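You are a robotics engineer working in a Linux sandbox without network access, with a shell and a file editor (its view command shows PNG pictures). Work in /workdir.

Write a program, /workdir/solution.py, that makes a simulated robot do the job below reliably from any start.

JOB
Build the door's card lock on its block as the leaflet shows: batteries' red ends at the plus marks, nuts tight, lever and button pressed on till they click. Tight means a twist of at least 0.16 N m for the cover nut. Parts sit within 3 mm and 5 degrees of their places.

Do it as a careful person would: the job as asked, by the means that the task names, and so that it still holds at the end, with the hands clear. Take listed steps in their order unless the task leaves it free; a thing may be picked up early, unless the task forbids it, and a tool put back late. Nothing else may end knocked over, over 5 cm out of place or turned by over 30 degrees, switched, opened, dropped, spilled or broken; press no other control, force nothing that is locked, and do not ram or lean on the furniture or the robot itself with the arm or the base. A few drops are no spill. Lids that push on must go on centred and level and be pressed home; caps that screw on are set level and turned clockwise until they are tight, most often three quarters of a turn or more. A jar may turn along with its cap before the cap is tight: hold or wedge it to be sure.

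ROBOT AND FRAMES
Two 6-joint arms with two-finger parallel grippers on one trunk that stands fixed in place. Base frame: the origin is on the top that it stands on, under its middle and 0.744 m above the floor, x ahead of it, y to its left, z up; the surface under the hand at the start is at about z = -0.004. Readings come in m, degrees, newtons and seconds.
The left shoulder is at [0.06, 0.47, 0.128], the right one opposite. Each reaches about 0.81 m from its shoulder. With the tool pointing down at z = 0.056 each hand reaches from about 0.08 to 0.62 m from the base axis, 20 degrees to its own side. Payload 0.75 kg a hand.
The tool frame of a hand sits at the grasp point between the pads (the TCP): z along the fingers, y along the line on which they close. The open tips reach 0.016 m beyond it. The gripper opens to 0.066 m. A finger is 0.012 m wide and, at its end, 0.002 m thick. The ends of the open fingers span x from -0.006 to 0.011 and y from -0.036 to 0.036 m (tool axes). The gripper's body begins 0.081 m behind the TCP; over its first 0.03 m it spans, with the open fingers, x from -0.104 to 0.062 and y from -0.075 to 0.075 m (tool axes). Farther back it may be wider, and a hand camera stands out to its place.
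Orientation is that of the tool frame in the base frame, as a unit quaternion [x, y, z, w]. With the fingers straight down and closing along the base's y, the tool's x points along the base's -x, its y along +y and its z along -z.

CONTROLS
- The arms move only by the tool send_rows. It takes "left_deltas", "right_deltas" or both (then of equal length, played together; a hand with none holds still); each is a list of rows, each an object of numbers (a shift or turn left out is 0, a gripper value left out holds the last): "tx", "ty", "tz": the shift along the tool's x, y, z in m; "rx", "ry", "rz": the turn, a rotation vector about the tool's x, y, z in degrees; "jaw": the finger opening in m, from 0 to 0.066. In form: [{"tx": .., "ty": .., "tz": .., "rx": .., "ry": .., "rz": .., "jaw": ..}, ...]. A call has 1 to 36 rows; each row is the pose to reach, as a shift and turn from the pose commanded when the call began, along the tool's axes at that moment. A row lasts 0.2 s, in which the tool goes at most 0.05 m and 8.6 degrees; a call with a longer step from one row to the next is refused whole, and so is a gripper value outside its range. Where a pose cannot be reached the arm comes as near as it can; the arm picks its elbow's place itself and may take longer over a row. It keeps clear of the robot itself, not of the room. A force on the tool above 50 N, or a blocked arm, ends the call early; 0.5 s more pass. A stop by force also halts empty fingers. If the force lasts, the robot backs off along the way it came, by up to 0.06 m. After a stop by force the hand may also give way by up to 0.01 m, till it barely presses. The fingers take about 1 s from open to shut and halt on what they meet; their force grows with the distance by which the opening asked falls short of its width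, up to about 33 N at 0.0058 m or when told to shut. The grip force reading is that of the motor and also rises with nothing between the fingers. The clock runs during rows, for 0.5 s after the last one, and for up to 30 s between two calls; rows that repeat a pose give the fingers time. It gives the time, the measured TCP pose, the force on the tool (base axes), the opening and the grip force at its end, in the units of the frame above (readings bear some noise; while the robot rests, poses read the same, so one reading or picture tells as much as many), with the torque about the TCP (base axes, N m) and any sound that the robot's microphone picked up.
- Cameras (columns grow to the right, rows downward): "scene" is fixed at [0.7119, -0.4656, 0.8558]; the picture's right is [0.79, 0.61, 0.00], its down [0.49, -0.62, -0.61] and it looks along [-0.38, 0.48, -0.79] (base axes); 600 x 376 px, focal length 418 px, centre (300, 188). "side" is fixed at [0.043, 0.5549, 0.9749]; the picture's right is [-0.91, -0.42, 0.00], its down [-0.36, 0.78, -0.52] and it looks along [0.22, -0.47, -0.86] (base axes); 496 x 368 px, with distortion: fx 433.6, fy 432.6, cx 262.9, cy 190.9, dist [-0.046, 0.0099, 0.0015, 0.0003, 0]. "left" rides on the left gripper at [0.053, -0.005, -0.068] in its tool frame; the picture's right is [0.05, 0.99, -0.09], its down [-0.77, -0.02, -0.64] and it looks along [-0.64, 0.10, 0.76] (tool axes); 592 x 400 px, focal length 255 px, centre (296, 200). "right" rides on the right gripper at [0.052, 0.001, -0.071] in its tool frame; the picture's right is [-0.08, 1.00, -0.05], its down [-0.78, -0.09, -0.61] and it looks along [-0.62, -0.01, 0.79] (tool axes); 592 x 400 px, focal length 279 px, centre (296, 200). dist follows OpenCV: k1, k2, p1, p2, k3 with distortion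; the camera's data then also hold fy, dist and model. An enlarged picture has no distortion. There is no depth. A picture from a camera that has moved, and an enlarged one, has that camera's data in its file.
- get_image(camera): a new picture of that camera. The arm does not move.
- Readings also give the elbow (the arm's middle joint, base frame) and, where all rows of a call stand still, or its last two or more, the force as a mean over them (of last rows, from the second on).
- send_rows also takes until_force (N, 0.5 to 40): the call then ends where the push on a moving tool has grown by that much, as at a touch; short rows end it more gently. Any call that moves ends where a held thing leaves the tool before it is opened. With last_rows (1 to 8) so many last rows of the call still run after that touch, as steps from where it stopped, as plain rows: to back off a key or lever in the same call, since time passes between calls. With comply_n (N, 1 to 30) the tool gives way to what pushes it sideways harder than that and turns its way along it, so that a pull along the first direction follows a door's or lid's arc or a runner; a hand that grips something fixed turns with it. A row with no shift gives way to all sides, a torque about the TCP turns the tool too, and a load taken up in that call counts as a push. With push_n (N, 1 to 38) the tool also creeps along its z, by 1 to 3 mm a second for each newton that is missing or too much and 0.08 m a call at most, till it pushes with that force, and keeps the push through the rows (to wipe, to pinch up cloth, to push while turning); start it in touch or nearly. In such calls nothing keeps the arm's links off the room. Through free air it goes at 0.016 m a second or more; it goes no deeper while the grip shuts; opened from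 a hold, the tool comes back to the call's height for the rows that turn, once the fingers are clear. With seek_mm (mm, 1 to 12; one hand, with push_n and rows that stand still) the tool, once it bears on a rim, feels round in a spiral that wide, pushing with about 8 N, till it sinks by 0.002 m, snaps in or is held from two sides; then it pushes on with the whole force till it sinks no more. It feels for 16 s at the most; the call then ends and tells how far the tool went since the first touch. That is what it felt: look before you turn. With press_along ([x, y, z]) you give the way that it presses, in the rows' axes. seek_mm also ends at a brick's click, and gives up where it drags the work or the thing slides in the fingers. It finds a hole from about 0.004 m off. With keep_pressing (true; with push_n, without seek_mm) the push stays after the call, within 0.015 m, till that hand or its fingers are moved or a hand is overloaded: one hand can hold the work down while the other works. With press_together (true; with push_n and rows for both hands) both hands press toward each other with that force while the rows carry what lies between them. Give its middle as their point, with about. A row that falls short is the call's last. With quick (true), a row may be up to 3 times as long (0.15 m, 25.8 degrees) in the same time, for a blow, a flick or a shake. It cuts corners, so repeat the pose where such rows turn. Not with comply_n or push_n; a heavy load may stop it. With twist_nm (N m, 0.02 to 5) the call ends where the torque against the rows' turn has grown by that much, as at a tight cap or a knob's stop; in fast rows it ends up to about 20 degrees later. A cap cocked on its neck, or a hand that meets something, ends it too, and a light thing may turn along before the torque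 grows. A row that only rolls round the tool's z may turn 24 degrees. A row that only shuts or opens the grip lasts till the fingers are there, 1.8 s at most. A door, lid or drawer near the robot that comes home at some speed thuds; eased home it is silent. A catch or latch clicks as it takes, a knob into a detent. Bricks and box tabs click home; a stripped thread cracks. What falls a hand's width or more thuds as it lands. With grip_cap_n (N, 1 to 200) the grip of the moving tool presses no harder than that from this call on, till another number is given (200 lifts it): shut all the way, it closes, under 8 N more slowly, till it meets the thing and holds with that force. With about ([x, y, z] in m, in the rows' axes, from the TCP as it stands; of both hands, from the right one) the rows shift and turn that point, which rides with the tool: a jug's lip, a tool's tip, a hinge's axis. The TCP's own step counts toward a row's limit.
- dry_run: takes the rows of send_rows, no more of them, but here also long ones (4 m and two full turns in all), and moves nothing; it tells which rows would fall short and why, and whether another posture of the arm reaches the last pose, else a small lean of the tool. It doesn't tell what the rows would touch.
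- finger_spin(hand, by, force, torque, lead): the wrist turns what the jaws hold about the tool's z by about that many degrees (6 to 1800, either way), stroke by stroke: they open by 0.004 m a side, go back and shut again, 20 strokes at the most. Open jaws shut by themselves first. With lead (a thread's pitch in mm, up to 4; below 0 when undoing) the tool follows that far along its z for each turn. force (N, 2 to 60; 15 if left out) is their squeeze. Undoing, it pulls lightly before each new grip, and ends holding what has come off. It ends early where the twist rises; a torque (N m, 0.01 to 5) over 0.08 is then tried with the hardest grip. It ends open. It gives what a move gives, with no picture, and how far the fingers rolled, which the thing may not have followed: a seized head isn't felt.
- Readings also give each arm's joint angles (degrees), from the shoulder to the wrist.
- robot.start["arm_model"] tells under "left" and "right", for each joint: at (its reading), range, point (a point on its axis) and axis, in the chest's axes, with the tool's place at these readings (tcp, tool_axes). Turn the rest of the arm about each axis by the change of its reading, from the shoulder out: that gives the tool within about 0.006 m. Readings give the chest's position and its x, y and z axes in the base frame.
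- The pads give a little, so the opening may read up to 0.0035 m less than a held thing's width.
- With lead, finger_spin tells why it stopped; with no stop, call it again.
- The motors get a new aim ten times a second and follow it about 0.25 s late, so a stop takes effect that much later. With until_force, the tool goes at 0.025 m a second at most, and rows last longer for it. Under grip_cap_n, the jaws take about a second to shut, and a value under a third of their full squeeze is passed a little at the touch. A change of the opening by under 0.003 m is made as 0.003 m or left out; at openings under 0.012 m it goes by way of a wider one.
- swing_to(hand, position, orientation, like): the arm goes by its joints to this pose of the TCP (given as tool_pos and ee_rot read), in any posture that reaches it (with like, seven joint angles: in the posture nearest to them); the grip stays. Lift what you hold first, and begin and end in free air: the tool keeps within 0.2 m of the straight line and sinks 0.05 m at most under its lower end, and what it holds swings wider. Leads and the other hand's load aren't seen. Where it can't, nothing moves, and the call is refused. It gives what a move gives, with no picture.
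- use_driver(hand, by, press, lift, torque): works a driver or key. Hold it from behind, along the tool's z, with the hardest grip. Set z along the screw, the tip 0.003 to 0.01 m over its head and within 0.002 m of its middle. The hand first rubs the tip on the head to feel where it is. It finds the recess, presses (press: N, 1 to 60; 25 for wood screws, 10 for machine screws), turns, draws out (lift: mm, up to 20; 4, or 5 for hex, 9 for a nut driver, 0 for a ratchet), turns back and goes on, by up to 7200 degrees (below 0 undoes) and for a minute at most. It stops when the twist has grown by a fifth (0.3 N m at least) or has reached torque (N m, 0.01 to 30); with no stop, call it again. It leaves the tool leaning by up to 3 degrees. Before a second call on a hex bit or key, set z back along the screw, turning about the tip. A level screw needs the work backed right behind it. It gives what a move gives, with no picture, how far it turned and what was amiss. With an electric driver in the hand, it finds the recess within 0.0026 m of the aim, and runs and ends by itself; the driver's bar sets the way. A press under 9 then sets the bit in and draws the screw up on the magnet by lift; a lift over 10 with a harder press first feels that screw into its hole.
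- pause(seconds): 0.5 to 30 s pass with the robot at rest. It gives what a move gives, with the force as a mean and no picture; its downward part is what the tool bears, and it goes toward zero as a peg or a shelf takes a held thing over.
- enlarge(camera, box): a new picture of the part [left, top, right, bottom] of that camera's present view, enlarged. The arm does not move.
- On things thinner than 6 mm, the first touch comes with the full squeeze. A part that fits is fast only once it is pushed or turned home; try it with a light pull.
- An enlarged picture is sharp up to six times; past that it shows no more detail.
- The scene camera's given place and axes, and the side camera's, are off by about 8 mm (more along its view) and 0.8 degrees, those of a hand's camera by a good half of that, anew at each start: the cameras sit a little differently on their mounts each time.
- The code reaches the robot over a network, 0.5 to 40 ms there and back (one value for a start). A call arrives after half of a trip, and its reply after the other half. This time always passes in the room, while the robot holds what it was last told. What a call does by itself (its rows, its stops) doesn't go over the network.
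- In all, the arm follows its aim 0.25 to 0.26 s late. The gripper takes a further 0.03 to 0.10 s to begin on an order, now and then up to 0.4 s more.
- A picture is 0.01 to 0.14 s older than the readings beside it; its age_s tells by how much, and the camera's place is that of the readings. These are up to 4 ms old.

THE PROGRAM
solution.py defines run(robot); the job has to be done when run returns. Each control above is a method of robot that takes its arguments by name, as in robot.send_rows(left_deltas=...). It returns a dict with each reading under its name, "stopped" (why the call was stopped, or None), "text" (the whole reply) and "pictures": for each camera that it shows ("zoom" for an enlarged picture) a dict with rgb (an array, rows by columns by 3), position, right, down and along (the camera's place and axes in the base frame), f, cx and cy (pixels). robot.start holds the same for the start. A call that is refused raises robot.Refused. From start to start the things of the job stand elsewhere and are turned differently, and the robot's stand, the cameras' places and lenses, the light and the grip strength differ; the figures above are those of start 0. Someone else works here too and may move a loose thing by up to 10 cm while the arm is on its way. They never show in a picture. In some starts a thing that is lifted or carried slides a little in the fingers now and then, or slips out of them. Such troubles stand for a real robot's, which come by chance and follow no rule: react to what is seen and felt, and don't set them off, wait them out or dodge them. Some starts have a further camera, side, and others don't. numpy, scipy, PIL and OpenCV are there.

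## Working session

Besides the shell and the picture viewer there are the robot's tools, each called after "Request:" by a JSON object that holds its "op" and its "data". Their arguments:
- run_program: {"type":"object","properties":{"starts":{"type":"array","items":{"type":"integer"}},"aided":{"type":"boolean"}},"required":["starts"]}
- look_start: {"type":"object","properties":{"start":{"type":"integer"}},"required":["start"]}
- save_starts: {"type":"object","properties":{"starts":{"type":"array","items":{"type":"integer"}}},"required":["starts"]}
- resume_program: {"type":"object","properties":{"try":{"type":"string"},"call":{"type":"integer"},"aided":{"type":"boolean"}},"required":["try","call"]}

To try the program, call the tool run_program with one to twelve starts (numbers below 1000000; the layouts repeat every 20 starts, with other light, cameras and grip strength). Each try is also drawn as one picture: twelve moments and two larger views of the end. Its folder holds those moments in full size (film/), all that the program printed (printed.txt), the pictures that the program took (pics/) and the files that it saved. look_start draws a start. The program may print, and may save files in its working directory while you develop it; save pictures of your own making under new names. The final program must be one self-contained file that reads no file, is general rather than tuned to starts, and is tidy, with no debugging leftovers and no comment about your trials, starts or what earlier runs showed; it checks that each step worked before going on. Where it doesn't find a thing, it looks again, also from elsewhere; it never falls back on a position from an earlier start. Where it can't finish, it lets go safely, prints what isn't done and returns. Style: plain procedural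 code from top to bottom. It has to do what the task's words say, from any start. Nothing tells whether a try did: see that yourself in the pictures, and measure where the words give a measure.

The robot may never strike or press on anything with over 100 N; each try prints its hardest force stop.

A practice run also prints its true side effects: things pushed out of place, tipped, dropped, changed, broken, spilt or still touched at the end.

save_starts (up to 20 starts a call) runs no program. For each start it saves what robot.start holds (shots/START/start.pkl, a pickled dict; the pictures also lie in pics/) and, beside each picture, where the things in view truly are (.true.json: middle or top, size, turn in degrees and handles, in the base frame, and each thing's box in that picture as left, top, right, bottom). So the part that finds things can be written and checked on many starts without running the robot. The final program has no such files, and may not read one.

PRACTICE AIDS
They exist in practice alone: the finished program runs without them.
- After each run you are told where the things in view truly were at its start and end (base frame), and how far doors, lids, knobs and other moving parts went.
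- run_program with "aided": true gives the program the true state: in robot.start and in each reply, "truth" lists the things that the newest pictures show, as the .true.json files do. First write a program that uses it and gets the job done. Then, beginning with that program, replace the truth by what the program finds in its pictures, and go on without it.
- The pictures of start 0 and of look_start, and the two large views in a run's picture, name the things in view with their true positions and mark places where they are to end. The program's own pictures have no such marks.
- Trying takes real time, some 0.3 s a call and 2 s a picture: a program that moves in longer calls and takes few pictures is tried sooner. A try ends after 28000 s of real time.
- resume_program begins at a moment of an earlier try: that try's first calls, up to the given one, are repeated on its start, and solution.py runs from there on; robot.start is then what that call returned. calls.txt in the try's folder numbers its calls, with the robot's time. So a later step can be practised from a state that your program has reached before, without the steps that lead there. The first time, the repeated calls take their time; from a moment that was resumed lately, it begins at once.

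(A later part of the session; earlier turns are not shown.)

```bash
cd /workdir && cat src/h_find.py src/j_start.py
```

```text
# ---------------------------------------------------------------- finding the loose parts

SURVEY = ((0.14, 0.25, -10, 0), (0.25, 0.25, 3, 0), (0.37, 0.25, 12, 0), (0.51, 0.25, 25, 0),
          (0.32, 0.42, 12, -50), (0.2, 0.1, 22, -75), (0.42, 0.08, 30, -50), (0.5, 0.45, 20, 0))


def survey_pose(arm, spot, slant, yaw):
    """The tool's pose that has a spot in the middle of the camera's free half, looking along a heading at a slant from straight down."""
    facing = turn(EZ, yaw) @ turn(EY, -slant - 19) @ frame(np.column_stack([EY, EX, -EZ]), (0, 0, 0))
    return shift(spot) @ facing @ shift(0, 0.107, -0.312) @ inverse(arm['mount'])


def squared(kind, pose):
    """The same pose, with a round part's free turn chosen so that its y axis lies level."""
    if kind == 'battery':
        side = unit(np.cross(EZ, pose[:3, 0]))
        upright = np.column_stack([pose[:3, 0], side, np.cross(pose[:3, 0], side)])
        return frame(upright, middle_of(kind, pose)) @ shift(-np.array(PARTS[kind]['middle']) * MM)
    if PARTS[kind]['period'] == 0 and pose[2, 2] < 0.98:
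        return pose @ turn(EZ, wrap(heading(pose[2, :2]), 180))
    return pose


def nearest_turn(kind, pose, like):
    """Of the poses that look the same as this one, that which is nearest to another."""
    period, apart = PARTS[kind]['period'], heading((inverse(pose) @ like)[:2, 0])
    return pose @ turn(EZ, period * round(apart / period) if period else apart)


def postures(work, kind, spot):
    """The poses in which a part can rest with its middle over a spot."""
    part, turns = PARTS[kind], []
    for rest, period in [(np.eye(4), part['period'])] + [(turn(EX, by), 360) for by in part.get('tips', ())]:
        turns += [turn(EZ, yaw) @ rest for yaw in np.arange(0, period or 1, np.clip(0.25 / part['body']['radius'], 3, 15))]
    inside = on_board(work, spot + np.array([0 * EX, EX, EY]) * MM)
    if -part['body']['radius'] - 10 * MM < inside[0] < 12 * MM:
        edge = np.cross(np.r_[inside[1:] - inside[0], 0], EZ)
        turns += [turn(edge, by) @ rest for by in part.get('overhangs', ()) for rest in turns if rest[2, 2] > 0.999]
    return [rested(work, kind, shift(spot) @ rest @ shift(-np.array(part['middle']) * MM)) for rest in turns]


def screens_for(work, arm, spot, skip):
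    """What may hide a spot from the hand's camera, with poses in the camera's frame."""
    camera = camera_at(arm)
    sight = np.linspace(spot, camera[:3, 3], 12)
    near = [(body, pose) for body, pose in obstacles(work, skip)
            if body is not BOARD and body is not TABLE and outside(carry(inverse(pose), sight), body).min() < 0.07]
    return [finger_screen(arm)] + [(body, inverse(camera) @ pose, 0.0) for body, pose in near]


def settled(work, kind, pose):
    """The pose in which a part comes to rest from about this one, or None if it would fall far over."""
    points, middle = carry(pose, PARTS[kind]['body']['points']), middle_of(kind, pose)
    ground = np.full(len(points), work['board'][2, 3] + TABLE_TOP * MM)
    for body, place in ((BOARD, work['board']), (FIXTURES, work['board']), (BLOCK, work['block'])):
        for planes in body['planes']:
            top = place[2, 3] + planes[planes[:, 2].argmax(), 3]
            over = outside(carry(inverse(place), points), {'planes': planes[None, planes[:, 2] == 0]}) < 0
            ground = np.where(over & (points[:, 2] > top - 6 * MM), np.maximum(ground, top), ground)
    levers = np.c_[np.ones(len(points)), points[:, :2] - middle[:2]]
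    lowest = linprog([1, 0, 0], -levers / MM, (points[:, 2] - ground) / MM, bounds=[(-0.01, 0.01), (-0.2, 0.2), (-0.2, 0.2)])
    if not lowest.success or np.abs(lowest.x[1:]).max() > 0.199:
        return None
    rise, slope_x, slope_y = lowest.x
    return shift(middle + rise * EZ) @ lean(EZ, np.array([-slope_x, -slope_y, 1])) @ shift(-middle) @ pose


def hue_at(picture, pixels):
    """The names of the hues at some pixels; 'glare' where the picture is burnt out."""
    hues, tones = (sample(picture[key], pixels[None])[0] for key in ('hues', 'tones'))
    nearest = np.linalg.norm(hues[:, None] - np.array(list(HUES.values())), axis=2).argmin(1)
    return np.where(tones.min(1) > 0.6 * picture['tones'][::8, ::8].max(), 'glare', np.array(list(HUES))[nearest])


def paint_share(picture, kind, seen):
    """How well a part at this pose (camera frame) has its colours, from 0 to 1."""
    names = [(hue_at(picture, project(picture, carry(seen, points))), hue) for hue, points in PAINT[kind]]
    return np.mean([min(1.5 * np.mean(found == hue) + 0.9 * np.mean(found == 'glare'), 1) for found, hue in names])


def fit_loose(picture, kind, pose, camera, screens, reach, tilt):
    """Fits a part that rests at about this pose (base frame), give or take a tilt.  Gives its pose and a score up to 1."""
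    body, seen = PARTS[kind]['body'], inverse(camera) @ pose
    seen = fit([picture], body, seen, screens, reach, stiffness(10, 1.5, 15, tilt, camera[2, :3], seen[:3, :3] @ body['middle']))[0]
    return squared(kind, camera @ seen), support(picture, body, seen, screens) * (0.4 + 0.6 * paint_share(picture, kind, seen))


def look_for(work, picture, camera, kind, spot, radius, screens):
    """The best fit of a part within a radius of a spot: its pose and score."""
    poses, eye = postures(work, kind, spot), inverse(camera)
    ground = eye @ shift(middle_of(kind, poses[0]))
    cell = max(0.8 * MM, PARTS[kind]['body']['radius'] / 60, ground[2, 3] / picture['f'], radius / 40)
    by_tilt, fits = {}, []
    for match, pose in search(picture, PARTS[kind]['body'], [eye @ pose for pose in poses], ground, radius, cell, screens, None):
        by_tilt.setdefault(round(angle(pose[:3, 2], eye[:3, 2])), []).append((match, pose))
    for tries in by_tilt.values():
        for _, pose in sorted(tries[:10], key=lambda t: -t[0] * (0.4 + 0.6 * paint_share(picture, kind, t[1])))[:3]:
            fits.append(fit_loose(picture, kind, rested(work, kind, camera @ pose), camera, screens, max(3 * MM, 2 * cell), 5))
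    return max(fits, key=lambda f: f[1], default=(None, 0))


def at_height(eye, points, height):
    """Where the sight lines to some points pass a height."""
    return eye + (points - eye) * (height - eye[2]) / (points[..., 2:] - eye[2])


def behind(eye, points, body, pose, margin):
    return hidden(carry(inverse(pose), points), carry(inverse(pose), eye), body, margin)


def new_view(work, arm, picture):
    """A picture with those of its edges that nothing known accounts for, as points on the board's plane with their grain."""
    camera, field = camera_at(arm), grain(picture['tones'], np.ones((1, 1)))
    rows, columns = 2 * np.array(np.nonzero(np.linalg.norm(field[::2, ::2], axis=2) > 0.4))
    sights = np.c_[(np.c_[columns, rows] - picture['centre']) / picture['f'], np.ones(len(rows))]
    eye, fingers = camera[:3, 3], (finger_screen(arm)[0], tool_at(arm))
    points = at_height(eye, carry(camera, sights), work['board'][2, 3] + BOARD_TOP * MM)
    stray = (np.abs(points[:, :2] - (0.36, 0)) < (0.33, 0.6)).all(1)
    stray &= (on_board(work, points) > 7 * MM) | ~behind(eye, points, BOARD, work['board'], 4 * MM)
    cramped = (np.abs(rows / len(field) - 0.5) > 0.42) | (np.abs(sights[:, 0]) > 0.85) | behind(eye, points, *fingers, 7 * MM)
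    view = {'picture': picture, 'arm': dict(arm), 'eye': eye, 'points': points, 'stray': stray, 'sightings': [], 'tried': {},
            'grain': field[rows, columns] @ (1, 1j), 'worth': np.where(cramped, 0.25, 1)}
    for body, pose in [fingers] + obstacles(work)[2:]:
        account_for(view, body, pose, (12 if body is ROBOT_FEET else 2 if body is fingers[0] else 5) * MM)
    return view


def account_for(view, body, pose, margin):
    stray = view['stray']
    stray[stray] = ~behind(view['eye'], view['points'][stray], body, pose, margin)


def busiest(view, tried):
    """The untried point round which stray edges crowd the most in more than one direction, and how much they do."""
    points, grains, worth = (view[key][view['stray']] for key in ('points', 'grain', 'worth'))
    if len(points) < 8:
        return 0, None
    near = cKDTree(points[::4]).sparse_distance_matrix(cKDTree(points), 14 * MM, output_type='coo_matrix').astype(bool).tocsr()
    crowd = (near @ np.abs(grains) - np.abs(near @ grains)) * worth[::4]
    for point in tried:
        crowd *= np.linalg.norm(points[::4] - point, axis=1) > 22 * MM
    return crowd.max(), points[::4][crowd.argmax()]


def identify(work, view, point, kinds):
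    """Which of these kinds of part is seen towards a point on the board's plane: its score, kind and pose."""
    picture, camera, best = view['picture'], camera_at(view['arm']), (0, None, None)
    points, grains = view['points'][view['stray']], view['grain'][view['stray']]
    near = np.linalg.norm(points - point, axis=1) < 24 * MM
    hues = hue_at(picture, project(picture, carry(inverse(camera), point + dots(range(-30, 31, 3), range(-30, 31, 3), 0))))
    screens = screens_for(work, view['arm'], point, ())
    for kind in kinds:
        body, hue = PARTS[kind]['body'], PAINT[kind][0][0]
        if (hues == hue).sum() >= 2 or hue == 'plain':
            spot = at_height(view['eye'], point, point[2] + PARTS[kind]['middle'][2] * MM)
            pose, score = look_for(work, picture, camera, kind, spot, body['radius'], screens)
            if score > 0.1 and np.linalg.norm((middle_of(kind, pose) - spot)[:2]) > 5 * MM:
                again = look_for(work, picture, camera, kind, middle_of(kind, pose), 10 * MM, screens)
                pose, score = max((pose, score), again, key=lambda f: f[1])
            if score > best[0]:
                own = behind(view['eye'], points, body, pose, 4 * MM)
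                crowd = np.abs(grains[own]).sum() - abs(grains[own].sum())
                best = max(best, (score * min(own[near].mean() / 0.8, 1) * min(crowd / 30, 1), kind, pose), key=lambda b: b[0])
    return best


def missing(work):
    return [item for item in work['items'] if item['pose'] is None]


def book(work, views, sighting, strictness=1.0):
    """Takes a sighting for a missing part, if it is good enough and its place is not taken.  Says whether it did."""
    score, kind, pose = sighting
    item = next((item for item in missing(work) if item['kind'] == kind), None)
    solid = [(body, place) for body, place in obstacles(work)[2:] if body is not FIXTURES or kind != 'spindle']
    if item is None or score < strictness * SURE[kind] or clearance(body_of(item), pose, solid, 0) < -4 * MM:
        return False
    item['pose'], item['measured'] = pose, 0
    for view in views:
        account_for(view, body_of(item), pose, 7 * MM)
    return True


def study_views(work, views, strictness):
    """Books the missing parts that these views show.  The small plain ones, which a bit of another part may mimic, come last."""
    stand = carry(work['board'], np.r_[SPINDLE_STAND, 0] * MM)
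    for view in views:
        if not view['tried'] and any(item['kind'] == 'spindle' for item in missing(work)):
            screens = screens_for(work, view['arm'], stand, ())
            pose, score = look_for(work, view['picture'], camera_at(view['arm']), 'spindle', stand, 4 * MM, screens)
            book(work, views, (score, 'spindle', pose))
    for small in (False, True):
        while kinds := sorted({item['kind'] for item in missing(work) if (item['kind'] in ('spindle', 'nut', 'button')) == small}):
            (crowd, point), view = max(((busiest(view, view['tried'].setdefault(small, [])), view) for view in views), key=lambda pair: pair[0][0])
            if crowd < 10:
                break
            view['tried'][small].append(point)
            view['sightings'].append(identify(work, view, point, kinds))
            book(work, views, view['sightings'][-1])
        for sighting in sorted((sighting for view in views for sighting in view['sightings']), key=lambda sighting: -sighting[0]):
            book(work, views, sighting, strictness)


def reachable_view(arm, spot):
    """A survey pose for a spot that this arm reaches, or None."""
    poses = (survey_pose(arm, spot, slant, yaw * arm['side']) for yaw in (0, -45, -90, 45) for slant in (5, 15, -8, 28))
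    return next((pose for pose in poses if joint_room(joints_for(arm, pose)) > 5), None)


def find_parts(work, last_seen=None):
    """Looks over the table till no part is missing, beginning where one was last seen."""
    stops = [(arm, np.array([x, y * arm['side'], 0]), slant, yaw * arm['side'])
             for some in (SURVEY[:4], SURVEY[4:]) for arm in work['arms'].values() for x, y, slant, yaw in some]
    if last_seen is not None:
        stops.sort(key=lambda stop: np.linalg.norm(stop[1] - last_seen) + (stop[1][1] * last_seen[1] < 0))
    stops = [(arm, survey_pose(arm, *rest)) for arm, *rest in stops]
    if last_seen is not None:
        stops.insert(0, (stops[0][0], reachable_view(stops[0][0], last_seen * (1, 1, 0))))
    views = []
    for count, (arm, pose) in enumerate(stops, 1):
        if pose is None or joint_room(joints_for(arm, pose)) < 0:
            continue
        take_turn(work, arm)
        arm['jaw'] = OPEN
        travel(work, arm, pose)
        views.append(new_view(work, arm, panorama(arm)))
        if last_seen is not None or count >= 8:
            study_views(work, views, 0.7 if count > 2 else 0.85)
        if not missing(work):
            return
    study_views(work, views, 0.5)


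def measure(work, arm, item):
    """Looks at a loose part from where the hand is and updates its pose.  Says whether it is there."""
    kind, camera = item['kind'], camera_at(arm)
    spot = middle_of(kind, item['pose'])
    picture, screens = snap(arm, around(carry(item['pose'], body_of(item)['points']), 12 * MM)), screens_for(work, arm, spot, [item])
    pose, score = fit_loose(picture, kind, item['pose'], camera, screens, 2.5 * MM, 3)
    if score < 0.9 * item['measured'] or not item['measured']:
        pose, score = max((pose, score), look_for(work, picture, camera, kind, spot, 15 * MM, screens), key=lambda f: f[1])
    if score < 0.7 * SURE[kind]:
        return False
    at_rest = None if kind == 'spindle' else settled(work, kind, pose)
    if at_rest is not None:
        at_rest, rest_score = fit_loose(picture, kind, at_rest, camera, screens, 2.5 * MM, 0.15)
        pose = at_rest if rest_score > 0.8 * score else pose
    item['pose'], item['measured'] = squared(kind, nearest_turn(kind, pose, item['pose'])), score
    return True

# ---------------------------------------------------------------- getting to know the arms and the block

def view_pose(arm, spot, yaw, tilt, roll, far):
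    """The tool's pose that has a spot at a distance in the part of the camera's view that the fingers leave free."""
    facing = turn(EZ, yaw) @ turn(EX, roll) @ turn(EY, tilt) @ DOWN
    return shift(spot - carry(facing @ arm['mount'], unit(np.array([0, -0.38, 1])) * far)) @ facing


def study_block(work, arm):
    """Looks at the block from several sides, to find it and the errors in this arm's readings."""
    side, count = arm['side'], 0
    for x, yaw, tilt, roll, far in ((60, -10, -10, 0, 0.29), (60, -70, -20, 0, 0.26), (100, -120, -5, 10, 0.24), (80, -30, -30, -15, 0.24),
                                    (90, 30, 0, -15, 0.24), (70, -40, 0, -20, 0.21), (110, 150, 25, 0, 0.22), (110, -170, 20, 15, 0.22)):
        q = joints_for(arm, view_pose(arm, carry(work['block'], (-side * x * MM, 0, 0)), yaw * side, tilt, roll * side, far))
        if joint_room(q) < 0:
            continue
        follow(arm, sweep(arm, arm['q'], q))
        known = bool(work['views'])
        seen, share, _ = find_block(arm, snap(arm), work['block'], 0.04 if known else 0.13, range(-8, 9, 2) if known else range(-21, 22, 3))
        if share > 0.42:
            if not known:
                pose = camera_at(arm) @ seen
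                work['block'] = shift(pose[:3, 3]) @ turn(EZ, heading(pose[:3, 0]))
            work['views'].append((arm, arm['q'], seen))
            calibrate_arms(work)
            count += 1
    arm['parked'] = False
    if count < 2:
        raise Trouble('the block was not found')


def get_ready(work):
    """Finds each hand camera's true place, the errors of the arms and the block."""
    for arm in work['arms'].values():
        follow(arm, sweep(arm, arm['q'], joints_for(arm, parking_pose(arm))))
        find_mount(arm)
    for arm in work['arms'].values():
        study_block(work, arm)
        work['board'] = work['block']
        park(work, arm)


# ---------------------------------------------------------------- the job

ATTEMPTS = 8


def clear_hands(work):
    for arm in work['arms'].values():
        for _ in range(3):
            with contextlib.suppress(Trouble):
                clear_hand(work, arm)
                break


def see_through(work, step):
    """Does a step, beginning it afresh after each trouble."""
    for attempts_left in range(ATTEMPTS, 0, -1):
        try:
            return do_step(work, step)
        except Trouble as trouble:
            if attempts_left == 1:
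                raise
            print(f'Once more: {trouble}.')
            clear_hands(work)


def run(robot):
    about = shift(0.4, 0.03, 0.052) @ turn(EZ, -90)
    work = {'arms': {name: new_arm(robot, name) for name in ('left', 'right')}, 'views': [], 'block': about, 'board': about,
            'items': [{'kind': step['kind'], 'pose': None, 'step': None, 'measured': 0, 'last seen': None} for step in STEPS]}
    to_do = list(STEPS)
    try:
        get_ready(work)
        find_parts(work)
        while to_do:
            see_through(work, to_do[0])
            to_do.pop(0)
        print('The lock is built.')
    except Trouble as trouble:
        print(f"Stopped because {trouble}.  Not fitted: {', '.join(step['kind'] for step in to_do)}.")
        clear_hands(work)
    for arm in work['arms'].values():
        with contextlib.suppress(Trouble):
            park(work, arm)
```

```bash
cd /workdir && cat src/i_work.py
```

```text
# ---------------------------------------------------------------- taking and putting parts

def lose(item, pose):
    item['pose'], item['step'], item['last seen'] = None, None, middle_of(item['kind'], pose)


def pick(work, item, goal):
    """Takes a part up with the hand and hold that suit its goal.  Gives that arm, and where it is to put the part."""
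    for _ in range(4):
        arm, grip, hold, stop = plan_move(work, item, goal)
        before = item['pose']
        take_turn(work, arm)
        arm['jaw'] = min(grip['width'] + APPROACH_GAP, OPEN)
        travel(work, arm, lifted(before @ hold, PICK_RISE))
        if not measure(work, arm, item):
            lose(item, item['pose'])
            raise Trouble(f"the {item['kind']} is not where it was")
        change = gap(before @ hold, item['pose'] @ hold)
        if np.linalg.norm(change[:3]) < 10 * MM and np.linalg.norm(change[3:]) < np.radians(8):
            break
    else:
        raise Trouble(f"the {item['kind']} can't be made out")
    top = carry(item['pose'], body_of(item)['points'])[:, 2].max() - carry(item['pose'] @ hold, (0, 0, FINGER_TIP))[2]
    glide(arm, lifted(item['pose'] @ hold, top + 8 * MM))
    before = item['pose']
    if not measure(work, arm, item) or np.linalg.norm(gap(before @ hold, item['pose'] @ hold)[:3]) > 4 * MM:
        raise Trouble(f"the {item['kind']} has moved")
    settle(arm, item['pose'] @ hold, 1.0 * MM, 0.006)
    set_jaw(arm, 0)
    in_hand, pinch = inverse(tool_at(arm)) @ item['pose'], carry(inverse(hold), grip['at'])
    in_hand = shift(0, -carry(in_hand, grip['at'])[1], 0) @ in_hand
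    arm['held'] = {'item': item, 'pose': in_hand, 'pinch': pinch, 'width': grip['width']}
    check_grip(arm)
    arm['load'] = PARTS[item['kind']].get('weight', 0)
    glide(arm, lifted(tool_at(arm), 12 * MM), 0.005, free=False)
    glide(arm, lifted(tool_at(arm), PICK_RISE - 12 * MM))
    measure_held(arm, held_picture(arm))
    return arm, stop


def check_grip(arm):
    if not -4.5 * MM < arm['opening'] - arm['held']['width'] < 2.5 * MM:
        raise Trouble(f"the {arm['held']['item']['kind']} is not in the fingers as it should be")


def held_picture(arm, also=()):
    """A picture of the part in the fingers, and of some further points."""
    points = carry(tool_at(arm) @ arm['held']['pose'], body_of(arm['held']['item'])['points'])
    return snap(arm, np.vstack([around(points, 8 * MM), *also]))


def measure_held(arm, picture):
    """Updates the pose of the part in the fingers from a picture."""
    check_grip(arm)
    held, eye, screens = arm['held'], inverse(arm['mount']), [finger_screen(arm)]
    body, expected = body_of(held['item']), eye @ held['pose']
    closing, pinch = eye[:3, 1], carry(eye, held['pinch']) - expected[:3, 3]
    steady = fit([picture], body, expected, screens, 2.2 * MM + 0.02 * body['radius'], stiffness(1.0, 0.5, 0.8, 1.2, closing, pinch))[:2]
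    slid = fit_widely(picture, body, expected, screens, 4 * MM, stiffness(7, 0.6, 12, 1.5, closing, pinch), 16)
    seen, share = slid if slid[1] > 1.1 * steady[1] + 0.02 else steady
    if share < 0.25:
        raise Trouble(f"the {held['item']['kind']} can't be made out in the fingers")
    held['pose'] = arm['mount'] @ seen


def lock_shape(work):
    """The block with the parts that are on it so far, in the block's frame."""
    back = inverse(work['block'])
    return joined([(BLOCK, np.eye(4))] + [(body_of(item), back @ item['pose']) for item in work['items'] if item['step']])


def measure_lock(work, arm, picture, spread):
    """Trims the arm's reckoning, which may be off by about spread (mm), so that it agrees with a picture of the lock.

    Says whether the lock was made out."""
    screens, lock, camera = [finger_screen(arm)], lock_shape(work), camera_at(arm)
    if arm['held']:
        screens.append((body_of(arm['held']['item']), inverse(arm['mount']) @ arm['held']['pose'], 1.5 * MM))
    expected, tool = inverse(camera) @ work['block'], inverse(arm['mount'])[:3, 3]
    prior = stiffness(spread, spread, 0.2 * spread, 0.15 * spread, camera[2, :3], tool - expected[:3, 3])
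    seen, share, _ = fit([picture], lock, expected, screens, (1 + spread) * MM, prior)
    if spread > 1:
        below = expected @ shift(carry(inverse(expected), tool) * (1, 1, 0))
        turned = [below @ turn(EZ, yaw) @ inverse(below) @ expected for yaw in np.arange(-6, 7, 1.5)]
        pushed = [fit([picture], lock, pose, screens, 2.5 * MM, prior) for _, pose in search(picture, lock, turned, below, 20 * MM, MM, screens)]
        seen, share, _ = max([(seen, share, 0.07), *((pose, part, 0) for pose, part, _ in pushed)], key=lambda f: f[1] + f[2])
    if share > 0.3:
        arm['trim'] = work['block'] @ inverse(seen) @ inverse(camera) @ arm['trim']
    return share > 0.3


def follow_block(work, arm):
    """Where the trim is too large to be the arm's error, takes it that the block has been pushed."""
    back, here = inverse(arm['trim']), tool_at(arm)[:3, 3]
    push = shift((carry(back, here) - here) * (1, 1, 0) + here) @ turn(EZ, heading(back[:3, 0])) @ shift(-here)
    if np.linalg.norm(carry(push, here) - here) > 3 * MM or abs(heading(push[:3, 0])) > 1:
        work['block'], arm['trim'] = push @ work['block'], push @ arm['trim']
        for item in work['items']:
            if item['step']:
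                item['pose'] = push @ item['pose']


def goal_of(work, step):
    """Where a step's part belongs, given how the part that carries it has come to sit."""
    pose = work['block'] @ step['seat']
    for item in work['items']:
        if item['step'] and item['kind'] == step.get('on'):
            meant = work['block'] @ item['step']['seat']
            pose = nearest_turn(item['kind'], item['pose'], meant) @ inverse(meant) @ pose
    return dict(step, pose=shift(0, 0, step.get('short', 0)) @ pose)


def let_go(work, arm, rise):
    """Opens the fingers a little and takes the hand up."""
    held = arm['held']
    held['item']['pose'], arm['held'], arm['load'] = tool_at(arm) @ held['pose'], None, 0
    set_jaw(arm, held['width'] + RELEASE_GAP)
    glide(arm, lifted(tool_at(arm), 14 * MM), 0.005, free=False)
    glide(arm, lifted(tool_at(arm), rise - 14 * MM))


def seat_for_held(work, arm, goal):
    held = arm['held']
    cost, seat = best_seat(work, arm, held['item'], goal, inverse(held['pose']), held['width'])
    if cost == np.inf:
        raise Trouble(f"the {held['item']['kind']} can't be put in as it is held")
    return seat


def put_down(work, arm, stop):
    """Stands the held part on a free spot."""
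    held, seat = arm['held'], seat_for_held(work, arm, stop)
    travel(work, arm, lifted(seat @ inverse(held['pose']), stop['hover']))
    with contextlib.suppress(Trouble):
        measure_held(arm, held_picture(arm))
    glide(arm, lifted(seat @ inverse(held['pose']), 6 * MM))
    glide(arm, lifted(seat @ inverse(held['pose']), -1.5 * MM), 0.003, free=False)
    relax(arm)
    let_go(work, arm, PICK_RISE)
    item = held['item']
    item['pose'], item['measured'] = rested(work, item['kind'], seat @ lean(EZ, seat[2, :3])), 0


def over_seat(arm, seat, height):
    """The tool's pose that has the held part at a height over its seat."""
    pose = arm['held']['pose']
    if PARTS[arm['held']['item']['kind']]['period'] == 0:
        pose = nearest_turn(arm['held']['item']['kind'], pose, inverse(tool_at(arm)) @ seat)
    return seat @ shift(0, 0, height) @ inverse(pose)


def offset_from(arm, seat):
    """Where the held part's foot is in its seat's frame."""
    return (inverse(seat) @ tool_at(arm) @ arm['held']['pose'])[:3, 3]


def look_at_seat(work, arm, seat, spread):
    picture = held_picture(arm, [around(seat[:3, 3], 35 * MM)])
    measure_held(arm, picture)
    return measure_lock(work, arm, picture, spread)


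def come_over(work, arm, goal, seat):
    """Takes the held part over its seat, with the arm's reckoning trimmed there or, if the part hides the lock, beside it."""
    for aside in (0, 50, 80)[goal.get('first_view', 0):]:
        travel(work, arm, shift(goal['hover'] * EZ - aside * MM * work['block'][:3, 1]) @ seat @ inverse(arm['held']['pose']))
        if look_at_seat(work, arm, seat, 3):
            if aside:
                glide(arm, over_seat(arm, seat, goal['hover']))
            return
    raise Trouble("the lock can't be made out")


def enter(work, arm, seat, entry, above, bite):
    """Lines the held part up by eye from above the height at which it meets a pin or hole, and lowers it past that height."""
    for _ in range(4):
        glide(arm, over_seat(arm, seat, entry + above))
        look_at_seat(work, arm, seat, 0.6)
        for height in (0.6 * above, 0.3 * above):
            glide(arm, over_seat(arm, seat, entry + height), 0.004)
        glide(arm, over_seat(arm, seat, entry - bite - 3.5 * MM), 0.003, free=False)
        check_grip(arm)
        if offset_from(arm, seat)[2] < entry - bite:
            return
    raise Trouble(f"the {arm['held']['item']['kind']} won't go into its place")


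def insert(work, arm, goal):
    """Brings the held part over its place and lowers it till it sits."""
    seat, arm['clicked'] = seat_for_held(work, arm, goal), False
    come_over(work, arm, goal, seat)
    enter(work, arm, seat, goal['entry'], 8 * MM, goal.get('bite', 3.5 * MM))
    if 'then' in goal:
        enter(work, arm, seat, goal['then'], 4 * MM, 9 * MM)
    if goal['kind'] != 'nut':
        glide(arm, over_seat(arm, seat, 0), 0.006, free=False)
        bear_down(arm, over_seat(arm, seat, 0), (3, 10, 18, 26), -3 * MM if goal.get('clicks') else 1.2 * MM)
    return seat


def bear_down(arm, goal, forces, within):
    """Presses harder and harder, till something clicks or the tool is within so much of a pose's height, and eases off."""
    for force in forces:
        if press(arm, goal, force + arm['load'])['stopped'] or arm['clicked']:
            break
        if np.linalg.norm(arm['force']) > 39 or gap(goal, tool_at(arm))[2] < within:
            break
    if arm['clicked']:
        send(arm, [{'tz': 0}] * 15)
        press(arm, goal, 4 + arm['load'])
    else:
        relax(arm)


def tamp(work, arm, item, within):
    """Presses a part that is on the lock home with the nearly shut fingertips."""
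    top, options = PARTS[item['kind']]['top'], []
    things = obstacles(work, [other for other in work['items'] if other['kind'] in (item['kind'], 'holder')])
    spot = np.r_[carry(item['pose'], top['at'])[:2], carry(work['block'] @ item['step']['seat'], top['at'])[2]]
    for yaw in top['yaws']:
        for tilt in range(-24, 25, 8):
            goal = shift(spot) @ turn(EZ, heading(item['pose'][:3, 0]) + yaw) @ turn(EY, tilt) @ DOWN
            goal = goal @ shift(5 * MM * np.sign(tilt) - PAD_MIDDLE, 0, -FINGER_TIP)
            effort = strain(arm, goal, 35 * MM) + np.abs(joints_for(arm, goal) - arm['q']).max() / 200
            options.append((effort, functools.partial(squeeze, goal, 3 * MM, things), goal))
    goal = cheapest(options)[1]
    if goal is None:
        raise Trouble(f"the {item['kind']} can't be pressed")
    set_jaw(arm, 3 * MM)
    travel(work, arm, shift(0, 0, 25 * MM) @ goal)
    measure_lock(work, arm, snap(arm, around(item['pose'][:3, 3], 60 * MM)), 2)
    settle(arm, shift(0, 0, 12 * MM) @ goal, 1.2 * MM)
    glide(arm, shift(0, 0, 1 * MM) @ goal, 0.004, free=False)
    bear_down(arm, goal, (8, 16, 23, 29, 34, 38), within)
    glide(arm, shift(0, 0, 12 * MM) @ goal, 0.005, free=False)
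    arm['jaw'] = OPEN
    glide(arm, lifted(goal, 35 * MM))


def stroke(arm, centre, free_run, running):
    """Grips a nut and turns it about its axis as far as the wrist goes: freely for so many degrees, then in steps till it is tight.

    running collects the twists read while it runs easily.  Gives the most twist that it took beyond those."""
    set_jaw(arm, 0)
    start, end = shift(-centre) @ tool_at(arm), 158 - arm['sense'] * arm['q'][5]

    def swivel(a, b, **options):
        poses = [shift(centre - EZ * NUT_PITCH * by / 360) @ turn(EZ, -by) @ start for by in ramp(a, b, 7)]
        return follow(arm, [joints_for(arm, pose) for pose in poses], free=False, **options)['stopped']

    turned, rises = np.clip(free_run, 0, end), [0]
    stopped = turned > 0 and swivel(0, turned, twist_nm=0.18)
    while not stopped and turned < end and rises[-1] < TWIST_AIM:
        by = np.clip((TWIST_AIM - rises[-1]) / 0.016, 2.5, 12 if turned else 3)
        stopped, turned = swivel(turned, turned + by), turned + by
        rise = twist_on(arm, 0) - np.median(running)
        rises.append(twist_on(arm, 3) - np.median(running) if rise > 0.07 else rise)
        if rises[-1] > 0.08:
            end = min(end, turned + 20)
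        else:
            running.append(twist_on(arm, 0))
    return max(rises)


def reach_back(work, arm, item):
    """Opens the fingers from a nut, winds the wrist back and sets them round the nut where it is now seen."""
    grip = PARTS['nut']['grips'][0]
    set_jaw(arm, grip['width'] + 18 * MM)
    if arm['lost']:
        regain_track(arm)
    roll(arm, -165 - arm['sense'] * arm['q'][5])
    camera = camera_at(arm)
    picture = snap(arm, around(middle_of('nut', item['pose']), 25 * MM))
    seen, share, _ = fit([picture], body_of(item), inverse(camera) @ item['pose'], [finger_screen(arm)], 3 * MM,
                         stiffness(3, 1, 10, 0.3, camera[2, :3]))
    if share < 0.35:
        raise Trouble('the nut is not on its stud')
    item['pose'] = frame(item['pose'][:3, :3], (camera @ seen)[:3, 3])
    hold = hold_pose(grip, heading(-tool_at(arm)[:3, 0]), 0)
    settle(arm, shift(item['pose'][:3, 3] + 1 * MM * EZ) @ hold, 1.0 * MM)
    relax(arm)


def tighten(work, arm, seat):
    """Screws the held nut down its stud till it is tight, and takes the hand off it."""
    item, running, twists = arm['held']['item'], [0.04, 0.06], []
    item['pose'], arm['held'] = seat @ shift(offset_from(arm, seat)), None
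    for _ in range(13):
        height = item['pose'][2, 3] - seat[2, 3]
        twists.append(stroke(arm, item['pose'][:3, 3], (height - 0.7 * MM) / NUT_PITCH * 360, running))
        if twists[-1] >= TWIST_AIM or sum(twist > TWIST_LEAST for twist in twists) == 3:
            set_jaw(arm, OPEN)
            glide(arm, lifted(tool_at(arm), 40 * MM), 0.008, free=False)
            return
        item['pose'] = shift(0, 0, -min(height, 0.8 * NUT_PITCH)) @ item['pose']
        reach_back(work, arm, item)
    raise Trouble("the nut won't get tight")


def check_seated(work, arm, item, seat):
    """Measures a part that was put into the lock at a seat (block frame).  Gives how high over that it is."""
    kind, body, step = item['kind'], body_of(item), item['step']
    picture, item['step'] = snap(arm, around(carry(item['pose'], body['points']), 25 * MM)), None
    measure_lock(work, arm, picture, 1.5)
    follow_block(work, arm)
    camera, seat = camera_at(arm), work['block'] @ seat
    screens, eye, up = screens_for(work, arm, seat[:3, 3], [item]), inverse(camera), camera[2, :3]
    home = fit([picture], body, eye @ seat, screens, 2 * MM, stiffness(0.6, 0.4, 4, 0.7, up))[:2]
    others = [fit_widely(picture, body, eye @ seat @ shift(0, 0, z * MM), screens, 2 * MM, stiffness(1.2, 3, 6, 4, up)) for z in (2, 6, 10)]
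    other = max(others, key=lambda f: f[1])
    seen = other[0] if other[1] > 1.12 * home[1] + 0.03 else home[0]
    item['measured'] = support(picture, body, seen, screens) * (0.4 + 0.6 * paint_share(picture, kind, seen))
    if item['measured'] < 0.5 * SURE[kind]:
        lose(item, seat)
        raise Trouble(f'the {kind} is not where it was put')
    item['pose'] = squared(kind, camera @ seen)
    off = gap(seat, nearest_turn(kind, item['pose'], seat))
    height, slack = off[2], (2.5 if 'top' in PARTS[kind] else 1)
    if np.linalg.norm(off[:3] / (1, 1, slack)) > 2.6 * MM * slack ** 0.5 or np.linalg.norm(off[3:]) > np.radians(4.5 * slack):
        raise Trouble(f'the {kind} does not sit as it should')
    item['step'] = step
    return height + np.linalg.norm(off[3:5]) * 10 * MM


def next_part(work, step):
    """The part to use for a step: the one that it was begun with, or else a loose one, which is sought if need be."""
    items = [item for item in work['items'] if item['kind'] == step['kind'] and (item['step'] is None or item['step'] is step)]
    lost = next((item for item in items if item['pose'] is None), None)
    if lost:
        find_parts(work, lost['last seen'])
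    item = min(items, key=lambda item: (item['step'] is None, item['pose'] is None))
    if item['pose'] is None:
        raise Trouble(f"no {step['kind']} was found")
    return item


def do_step(work, step):
    """Fits one part, and makes sure that it sits."""
    item = next_part(work, step)
    goal, item['step'] = goal_of(work, step), None
    for _ in range(5):
        arm, stop = pick(work, item, goal)
        if stop is goal:
            break
        put_down(work, arm, stop)
    else:
        raise Trouble(f"the {item['kind']} can't be brought to its place")
    seat = insert(work, arm, goal)
    if step['kind'] == 'nut':
        tighten(work, arm, seat)
    else:
        let_go(work, arm, max(goal['hover'], 40 * MM))
    item['pose'], item['step'] = shift(0, 0, -step.get('short', 0)) @ seat, step
    seat = inverse(work['block']) @ item['pose']
    for presses in range(4):
        height = check_seated(work, arm, item, seat)
        if arm['clicked'] if step.get('clicks') else step['kind'] != 'battery' or presses and height < 1.8 * MM:
            return
        tamp(work, arm, item, -3 * MM if step.get('clicks') or presses else 0.5 * MM)
    raise Trouble(f"the {item['kind']} won't go home")


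def clear_hand(work, arm):
    """After trouble, stands what the hand still holds on a free spot and takes the hand up."""
    held = arm['held']
    if held and arm['opening'] > 4 * MM and (tool_at(arm) @ held['pose'])[2, 3] > held['item']['pose'][2, 3] + 6 * MM:
        rise(arm, 45 * MM)
        for spot in free_spots(work, held['item']) + [held['item']['pose']]:
            stop = {'pose': spot, 'hover': 30 * MM}
            if best_seat(work, arm, held['item'], stop, inverse(held['pose']), held['width'])[0] < np.inf:
                return put_down(work, arm, stop)
    if held:
        lose(held['item'], tool_at(arm) @ held['pose'])
        arm['held'], arm['load'] = None, 0
    if tool_at(arm)[2, 3] < work['block'][2, 3] + 0.09:
        set_jaw(arm, arm['opening'] + (10 * MM if arm['jaw'] < arm['opening'] - 2 * MM else 0))
        rise(arm, 45 * MM)
```

```bash
cd /workdir && cat dev/hooks.py dev/x4.py dev/x6.py dev/build.py dev/ed.py dev/mont.py; ls runs | tail -20
```

```text
import pickle, time, traceback, os
np.set_printoptions(precision=2,suppress=True,linewidth=200)
LOG=open('log.txt','w'); STATE={'n':0,'t':0,'calls':0,'truth':{},'draw':True}; MOVES=[]
def log(*a): print(f"[{STATE['calls']} {STATE['t']:.0f}s]",*a,file=LOG,flush=True)
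def mmdeg(g): return np.r_[g[:3]*1000,np.degrees(g[3:])]
def drawn(pic,items,screens=(),tag=''):
    im=cv2.cvtColor(pic['rgb'],cv2.COLOR_RGB2BGR); cols=[(255,0,255),(0,255,255),(255,255,0),(0,128,255),(0,255,0)]
    for k,it in enumerate(items):
        body,pose=it[:2]; P,A,_=seen_edges(body,pose,it[2] if len(it)>2 else screens); P=carry(pose,P); at=project(pic,P)
        for u,z in zip(at,P[:,2]):
            if z>0 and np.abs(u).max()<5000: cv2.circle(im,(int(round(u[0]*16)),int(round(u[1]*16))),12,cols[k%5],-1,cv2.LINE_AA,4)
    STATE['n']+=1; name=f"o{STATE['calls']:04d}_{tag}.jpg"; cv2.imwrite(name,np.ascontiguousarray(im[::-1,::-1]),[1,88]); return name
class Spy:
    def __init__(s,r): s.r=r; s.start=r.start; s.Refused=r.Refused
    def __getattr__(s,k):
        f=getattr(s.r,k)
        def g(**kw):
            STATE['calls']+=1; r=f(**kw); STATE['last']=r
            if r.get('truth'): STATE['truth']=r['truth']
            if 't' in r: STATE['t']=r['t']
            if k not in('get_image','enlarge'):
                extra=[l for l in r['text'].splitlines() if not l.startswith(('t:','left_','right_','chest','stops so','left joints','right joints'))]
                if extra or r.get('stopped') or any(o in kw for o in('seek_mm','push_n','torque')) or 'sound' in r['text'].lower() or 'heard' in r['text'].lower(): log('   reply',k,{a:b for a,b in kw.items() if 'deltas' not in a},r.get('stopped'),' | '.join(extra)[:400])
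            return r
        return g
def wrapfn(name):
    def deco(w):
        f=globals()[name]; globals()[name]=lambda *a,**k: w(f,*a,**k)
    return deco
def rel(work,pose): return mmdeg(gap(np.eye(4),inverse(work['block'])@pose))
def shares(): s=STATE['shares'] or [0]; return '%.2f/%.2f'%(s[0],max(s[1:],default=0))
@wrapfn('snap')
def _(f,*a,**k):
    STATE['pic']=f(*a,**k); STATE['fits']=[]; return STATE['pic']
@wrapfn('fit')
def _(f,pics,body,pose,screens=(),*a,**k):
    r=f(pics,body,pose,screens,*a,**k); STATE['fit']=(body,r[0],screens); STATE['share']=r[1]; STATE.setdefault('shares',[]).append(r[1]); return r
@wrapfn('plan_move')
def _(f,work,item,goal):
    t=time.process_time(); r=f(work,item,goal); arm,grip,hold,stop=r
    log('plan',item['kind'],arm['name'],'w',grip['width']*1000,'tilt %.0f'%np.degrees(np.arcsin(-hold[2,0])),'direct' if stop is goal else ('via',stop['pose'][:3,3]),'q',joints_for(arm,item['pose']@hold).round(),'cpu %.1f'%(time.process_time()-t)); return r
@wrapfn('measure')
def _(f,work,arm,item):
    p=item['pose']; r=f(work,arm,item)
    log(' measure',item['kind'],r,'share %.2f'%item.get('measured',0),'moved',mmdeg(gap(p,item['pose'])),'tilt %.1f'%angle(item['pose'][:3,2],EZ),'rest %.1f'%((item['pose'][2,3]-rested(work,item['kind'],item['pose'])[2,3])*1000))
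    drawn(STATE['pic'],[(body_of(item),inverse(camera_at(arm))@item['pose'])],screens_for(work,arm,item['pose'][:3,3],[item]),'m_'+item['kind']); return r
@wrapfn('measure_held')
def _(f,arm,pic):
    h=arm['held']; p=h['pose']; STATE['shares']=[]
    try: return f(arm,pic)
    finally:
        STATE['fit']=(body_of(h['item']),inverse(arm['mount'])@h['pose'],[finger_screen(arm)]); log(' held share',shares(),'open %.1f'%(arm['opening']*1000),'moved',mmdeg(gap(p,h['pose']))); STATE['fits'].append(STATE['fit']); drawn(pic,STATE['fits'],tag='h_'+h['item']['kind'])
@wrapfn('measure_lock')
def _(f,work,arm,pic,*a):
    p=tool_at(arm); STATE['shares']=[]
    try: return f(work,arm,pic,*a)
    finally:
        STATE['fit']=(STATE['fit'][0],inverse(camera_at(arm))@work['block'],STATE['fit'][2]); s=shares(); STATE['shares']=[]; log(' lock share',s,'trim',mmdeg(gap(p,tool_at(arm)))); STATE['fits'].append(STATE['fit']); drawn(pic,STATE['fits'],tag='h_'+arm['held']['item']['kind'] if arm['held'] else 'c')
@wrapfn('glide')
def _(f,arm,goal,pace=0.012,free=True,**k):
    r=f(arm,goal,pace,free,**k); log('  glide' if free else '  feel ','err',mmdeg(gap(goal,tool_at(arm))),'F',arm['force'],'z %.1f'%(tool_at(arm)[2,3]*1000)); return r
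@wrapfn('travel')
def _(f,work,arm,goal):
    t=STATE['t']; r=f(work,arm,goal); log('  travel',arm['name'],'err',mmdeg(gap(goal,tool_at(arm))),'q',arm['q'].round(),'took %.0f'%(STATE['t']-t)); return r
@wrapfn('check_seated')
def _(f,work,arm,item,seat):
    try: return f(work,arm,item,seat)
    finally:
        p=item['pose'] if item['pose'] is not None else work['block']@seat
        log('SEATED',item['kind'],'share',shares(),'score %.2f'%item['measured'],'off',mmdeg(gap(work['block']@seat,nearest_turn(item['kind'],p,work['block']@seat))),'at',rel(work,p),arm['clicked'])
        drawn(STATE['pic'],STATE['fits']+[(body_of(item),inverse(camera_at(arm))@p,STATE['fit'][2])],tag='c_'+item['kind'])
@wrapfn('do_step')
def _(f,work,step):
    n=[s is step for s in STEPS].index(True); save(work,str(n)); log('STEP',n,step['kind'],'cpu %.0f'%time.process_time())
    try: return f(work,step)
    except Trouble as e: log('TROUBLE',e,[fr.name for fr in traceback.extract_tb(e.__traceback__) if fr.name[0] not in '_<']); raise
@wrapfn('new_view')
def _(f,work,arm,pic):
    v=f(work,arm,pic); v['call']=STATE['calls']; STATE['views'].append(v); return v
@wrapfn('find_parts')
def _(f,work,*a):
    lost=missing(work); STATE['views']=[]; t=time.process_time()
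    try: return f(work,*a)
    finally:
        V=[]
        for v in STATE['views']:
            pic=v['picture']; name=f"v{v['call']:04d}_pan.jpg"; cv2.imwrite(name,pic['rgb'][...,::-1],[1,95,cv2.IMWRITE_JPEG_SAMPLING_FACTOR,cv2.IMWRITE_JPEG_SAMPLING_FACTOR_444])
            V.append(dict(file=name,tag='pan',f=pic['f'],centre=pic['centre'],arm=v['arm']['name'],q=v['arm']['q'],sightings=v['sightings']))
        pickle.dump(V,open(f"views_{STATE['calls']}.pkl",'wb')); sc={id(p):s for v in V for s,k,p in v['sightings']}
        log('FOUND',len(V),'views cpu %.0f'%(time.process_time()-t),'; '.join(i['kind']+(' NONE' if i['pose'] is None else ' %.2f %s t%.0f'%(sc.get(id(i['pose']),1),(middle_of(i['kind'],i['pose'])*1000).round().astype(int),angle(i['pose'][:3,2],EZ))) for i in lost))
def save(work,tag):
    w=dict(work,arms={n:{k:v for k,v in a.items() if k!='robot'} for n,a in work['arms'].items()},views=[],calls=STATE['calls'])
    pickle.dump(w,open(f"state_{STATE['calls']}_{tag}.pkl",'wb'))
def restore(robot):
    import base64,zlib
    work=pickle.loads(zlib.decompress(base64.b64decode(SAVED)))
    for a in work['arms'].values(): a['robot']=robot; a.setdefault('load',0); a.setdefault('lost',True); a['lag']*=np.abs(a['lag']).max()<0.6
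    STATE['calls']=work.get('calls',CALL0); return work
CALL0=0
FORCES=[]
@wrapfn('drive')
def _(f,arm,aims,**k):
    r=f(arm,aims,**k); FORCES.append((arm['name'],arm['q'].copy(),arm['command'].copy(),arm['force'].copy(),np.array(r[arm['name']+'_wrist_torque']),arm['way'].copy())); return r
@wrapfn('press')
def _(f,arm,goal,force):
    r=f(arm,goal,force); log('  PRESS',force,'err',mmdeg(gap(goal,tool_at(arm))),'F',arm['force']); return r
@wrapfn('relax')
def _(f,arm):
    T=tool_at(arm); r=f(arm); log('  relax moved',mmdeg(gap(T,tool_at(arm))),'F',arm['force']); return r
@wrapfn('twist_on')
def _(f,arm,n):
    r=f(arm,n)
    if n==0: STATE.setdefault('tw',[]).append(round(r,2)); return r
    log('  twist %.3f'%r,'q6 %.1f'%arm['q'][5],tool_at(arm)[:3,3]*1000,'open %.1f'%(arm['opening']*1000),'F',arm['force']); return r
@wrapfn('reach_back')
def _(f,work,arm,item):
    log('  stroke end q6 %.0f'%arm['q'][5],'nut in tool',(inverse(tool_at(arm))@item['pose'])[:3,3]*1000,'open %.1f'%(arm['opening']*1000),'F',arm['force'],np.array(STATE.pop('tw',[]))[::2])
    try: return f(work,arm,item)
    finally: log('  nut share %.2f'%STATE['share'],rel(work,item['pose'])[:3]); drawn(STATE['pic'],[STATE['fit']],tag='n')
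def run(robot):
    robot=Spy(robot); work=restore(robot); work.setdefault('board',work['block'])
    for i in work['items']:
        i.setdefault('measured',0); i.setdefault('last seen',None)
        if i['step']: i['step']=next(s for s in STEPS if s['kind']==i['kind'] and np.allclose(s['seat'][:2,3],i['step']['seat'][:2,3],atol=0.003))
    try:
        for step in STEPS[FIRST:LAST]: see_through(work,step)
    except Exception as e: log(traceback.format_exc()); print('FAILED',e)
    save(work,'end')
@wrapfn('run')
def _(f,robot):
    try: f(Spy(robot))
    except Exception: log(traceback.format_exc()); print('CRASH')
    log('END cpu %.0f'%time.process_time())
import sys,glob,base64,zlib
s='\n'.join(open(f).read() for f in sorted(glob.glob('/workdir/src/*.py')))
for f in sys.argv[1:]:
    if f.endswith('.pkl'): s+='\nSAVED=%r\n'%base64.b64encode(zlib.compress(open(f,'rb').read()))
    elif '=' in f: s+='\n'+f+'\n'
    else: s+='\n'+open(f).read()
open('/workdir/solution.py','w').write(s); compile(s,'solution.py','exec'); print(len(s.splitlines()),'lines')
def sub(f,a,b,n=1):
    f='/workdir/src/'+f if '/' not in f else f
    s=open(f).read(); assert s.count(a)>=1,(f,a); open(f,'w').write(s.replace(a,b) if n==0 else s.replace(a,b,n))
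def put(f,name,new):
    """replace the top-level def name by new text"""
    import re
    f='/workdir/src/'+f; s=open(f).read(); a=s.index('\ndef '+name+'(')+1
    m=re.search(r'\n\n\n(?=\S)',s[a:]); b=a+m.start() if m else len(s.rstrip('\n'))
    new=new.strip('\n')
    open(f,'w').write(s[:a]+new+s[b:] if new else s[:a-3]+s[b:])
import sys, cv2, numpy as np, glob
def mont(files, out, cols=2, rot=False, scale=1.0, label=True):
    ims=[]
    for f in files:
        im=cv2.imread(f) if isinstance(f,str) else f
        if rot: im=np.ascontiguousarray(im[::-1,::-1])
        if scale!=1: im=cv2.resize(im,None,fx=scale,fy=scale,interpolation=cv2.INTER_AREA if scale<1 else cv2.INTER_CUBIC)
        if label and isinstance(f,str): cv2.putText(im,f.split('/')[-1][:-4],(3,12),cv2.FONT_HERSHEY_SIMPLEX,0.45,(0,255,255),1)
        ims.append(im)
    H=max(i.shape[0] for i in ims); W=max(i.shape[1] for i in ims)
    rows=(len(ims)+cols-1)//cols
    M=np.zeros((rows*H,cols*W,3),np.uint8)
    for k,im in enumerate(ims):
        M[k//cols*H:k//cols*H+im.shape[0],k%cols*W:k%cols*W+im.shape[1]]=im
    cv2.imwrite(out,M)
if __name__=='__main__':
    import argparse
    a=argparse.ArgumentParser(); a.add_argument('out'); a.add_argument('files',nargs='+'); a.add_argument('-c',type=int,default=2); a.add_argument('-r',action='store_true'); a.add_argument('-s',type=float,default=1.0)
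    a=a.parse_args(); mont(a.files,a.out,a.c,a.r,a.s)
020_start2
021_start2
022_start2
023_start2
024_start2
025_start2
026_start2
027_start2
028_start2
029_start40
029_start41
029_start43
029_start44
029_start45
029_start46
029_start47
029_start50
029_start56
029_start59
030_start2
```

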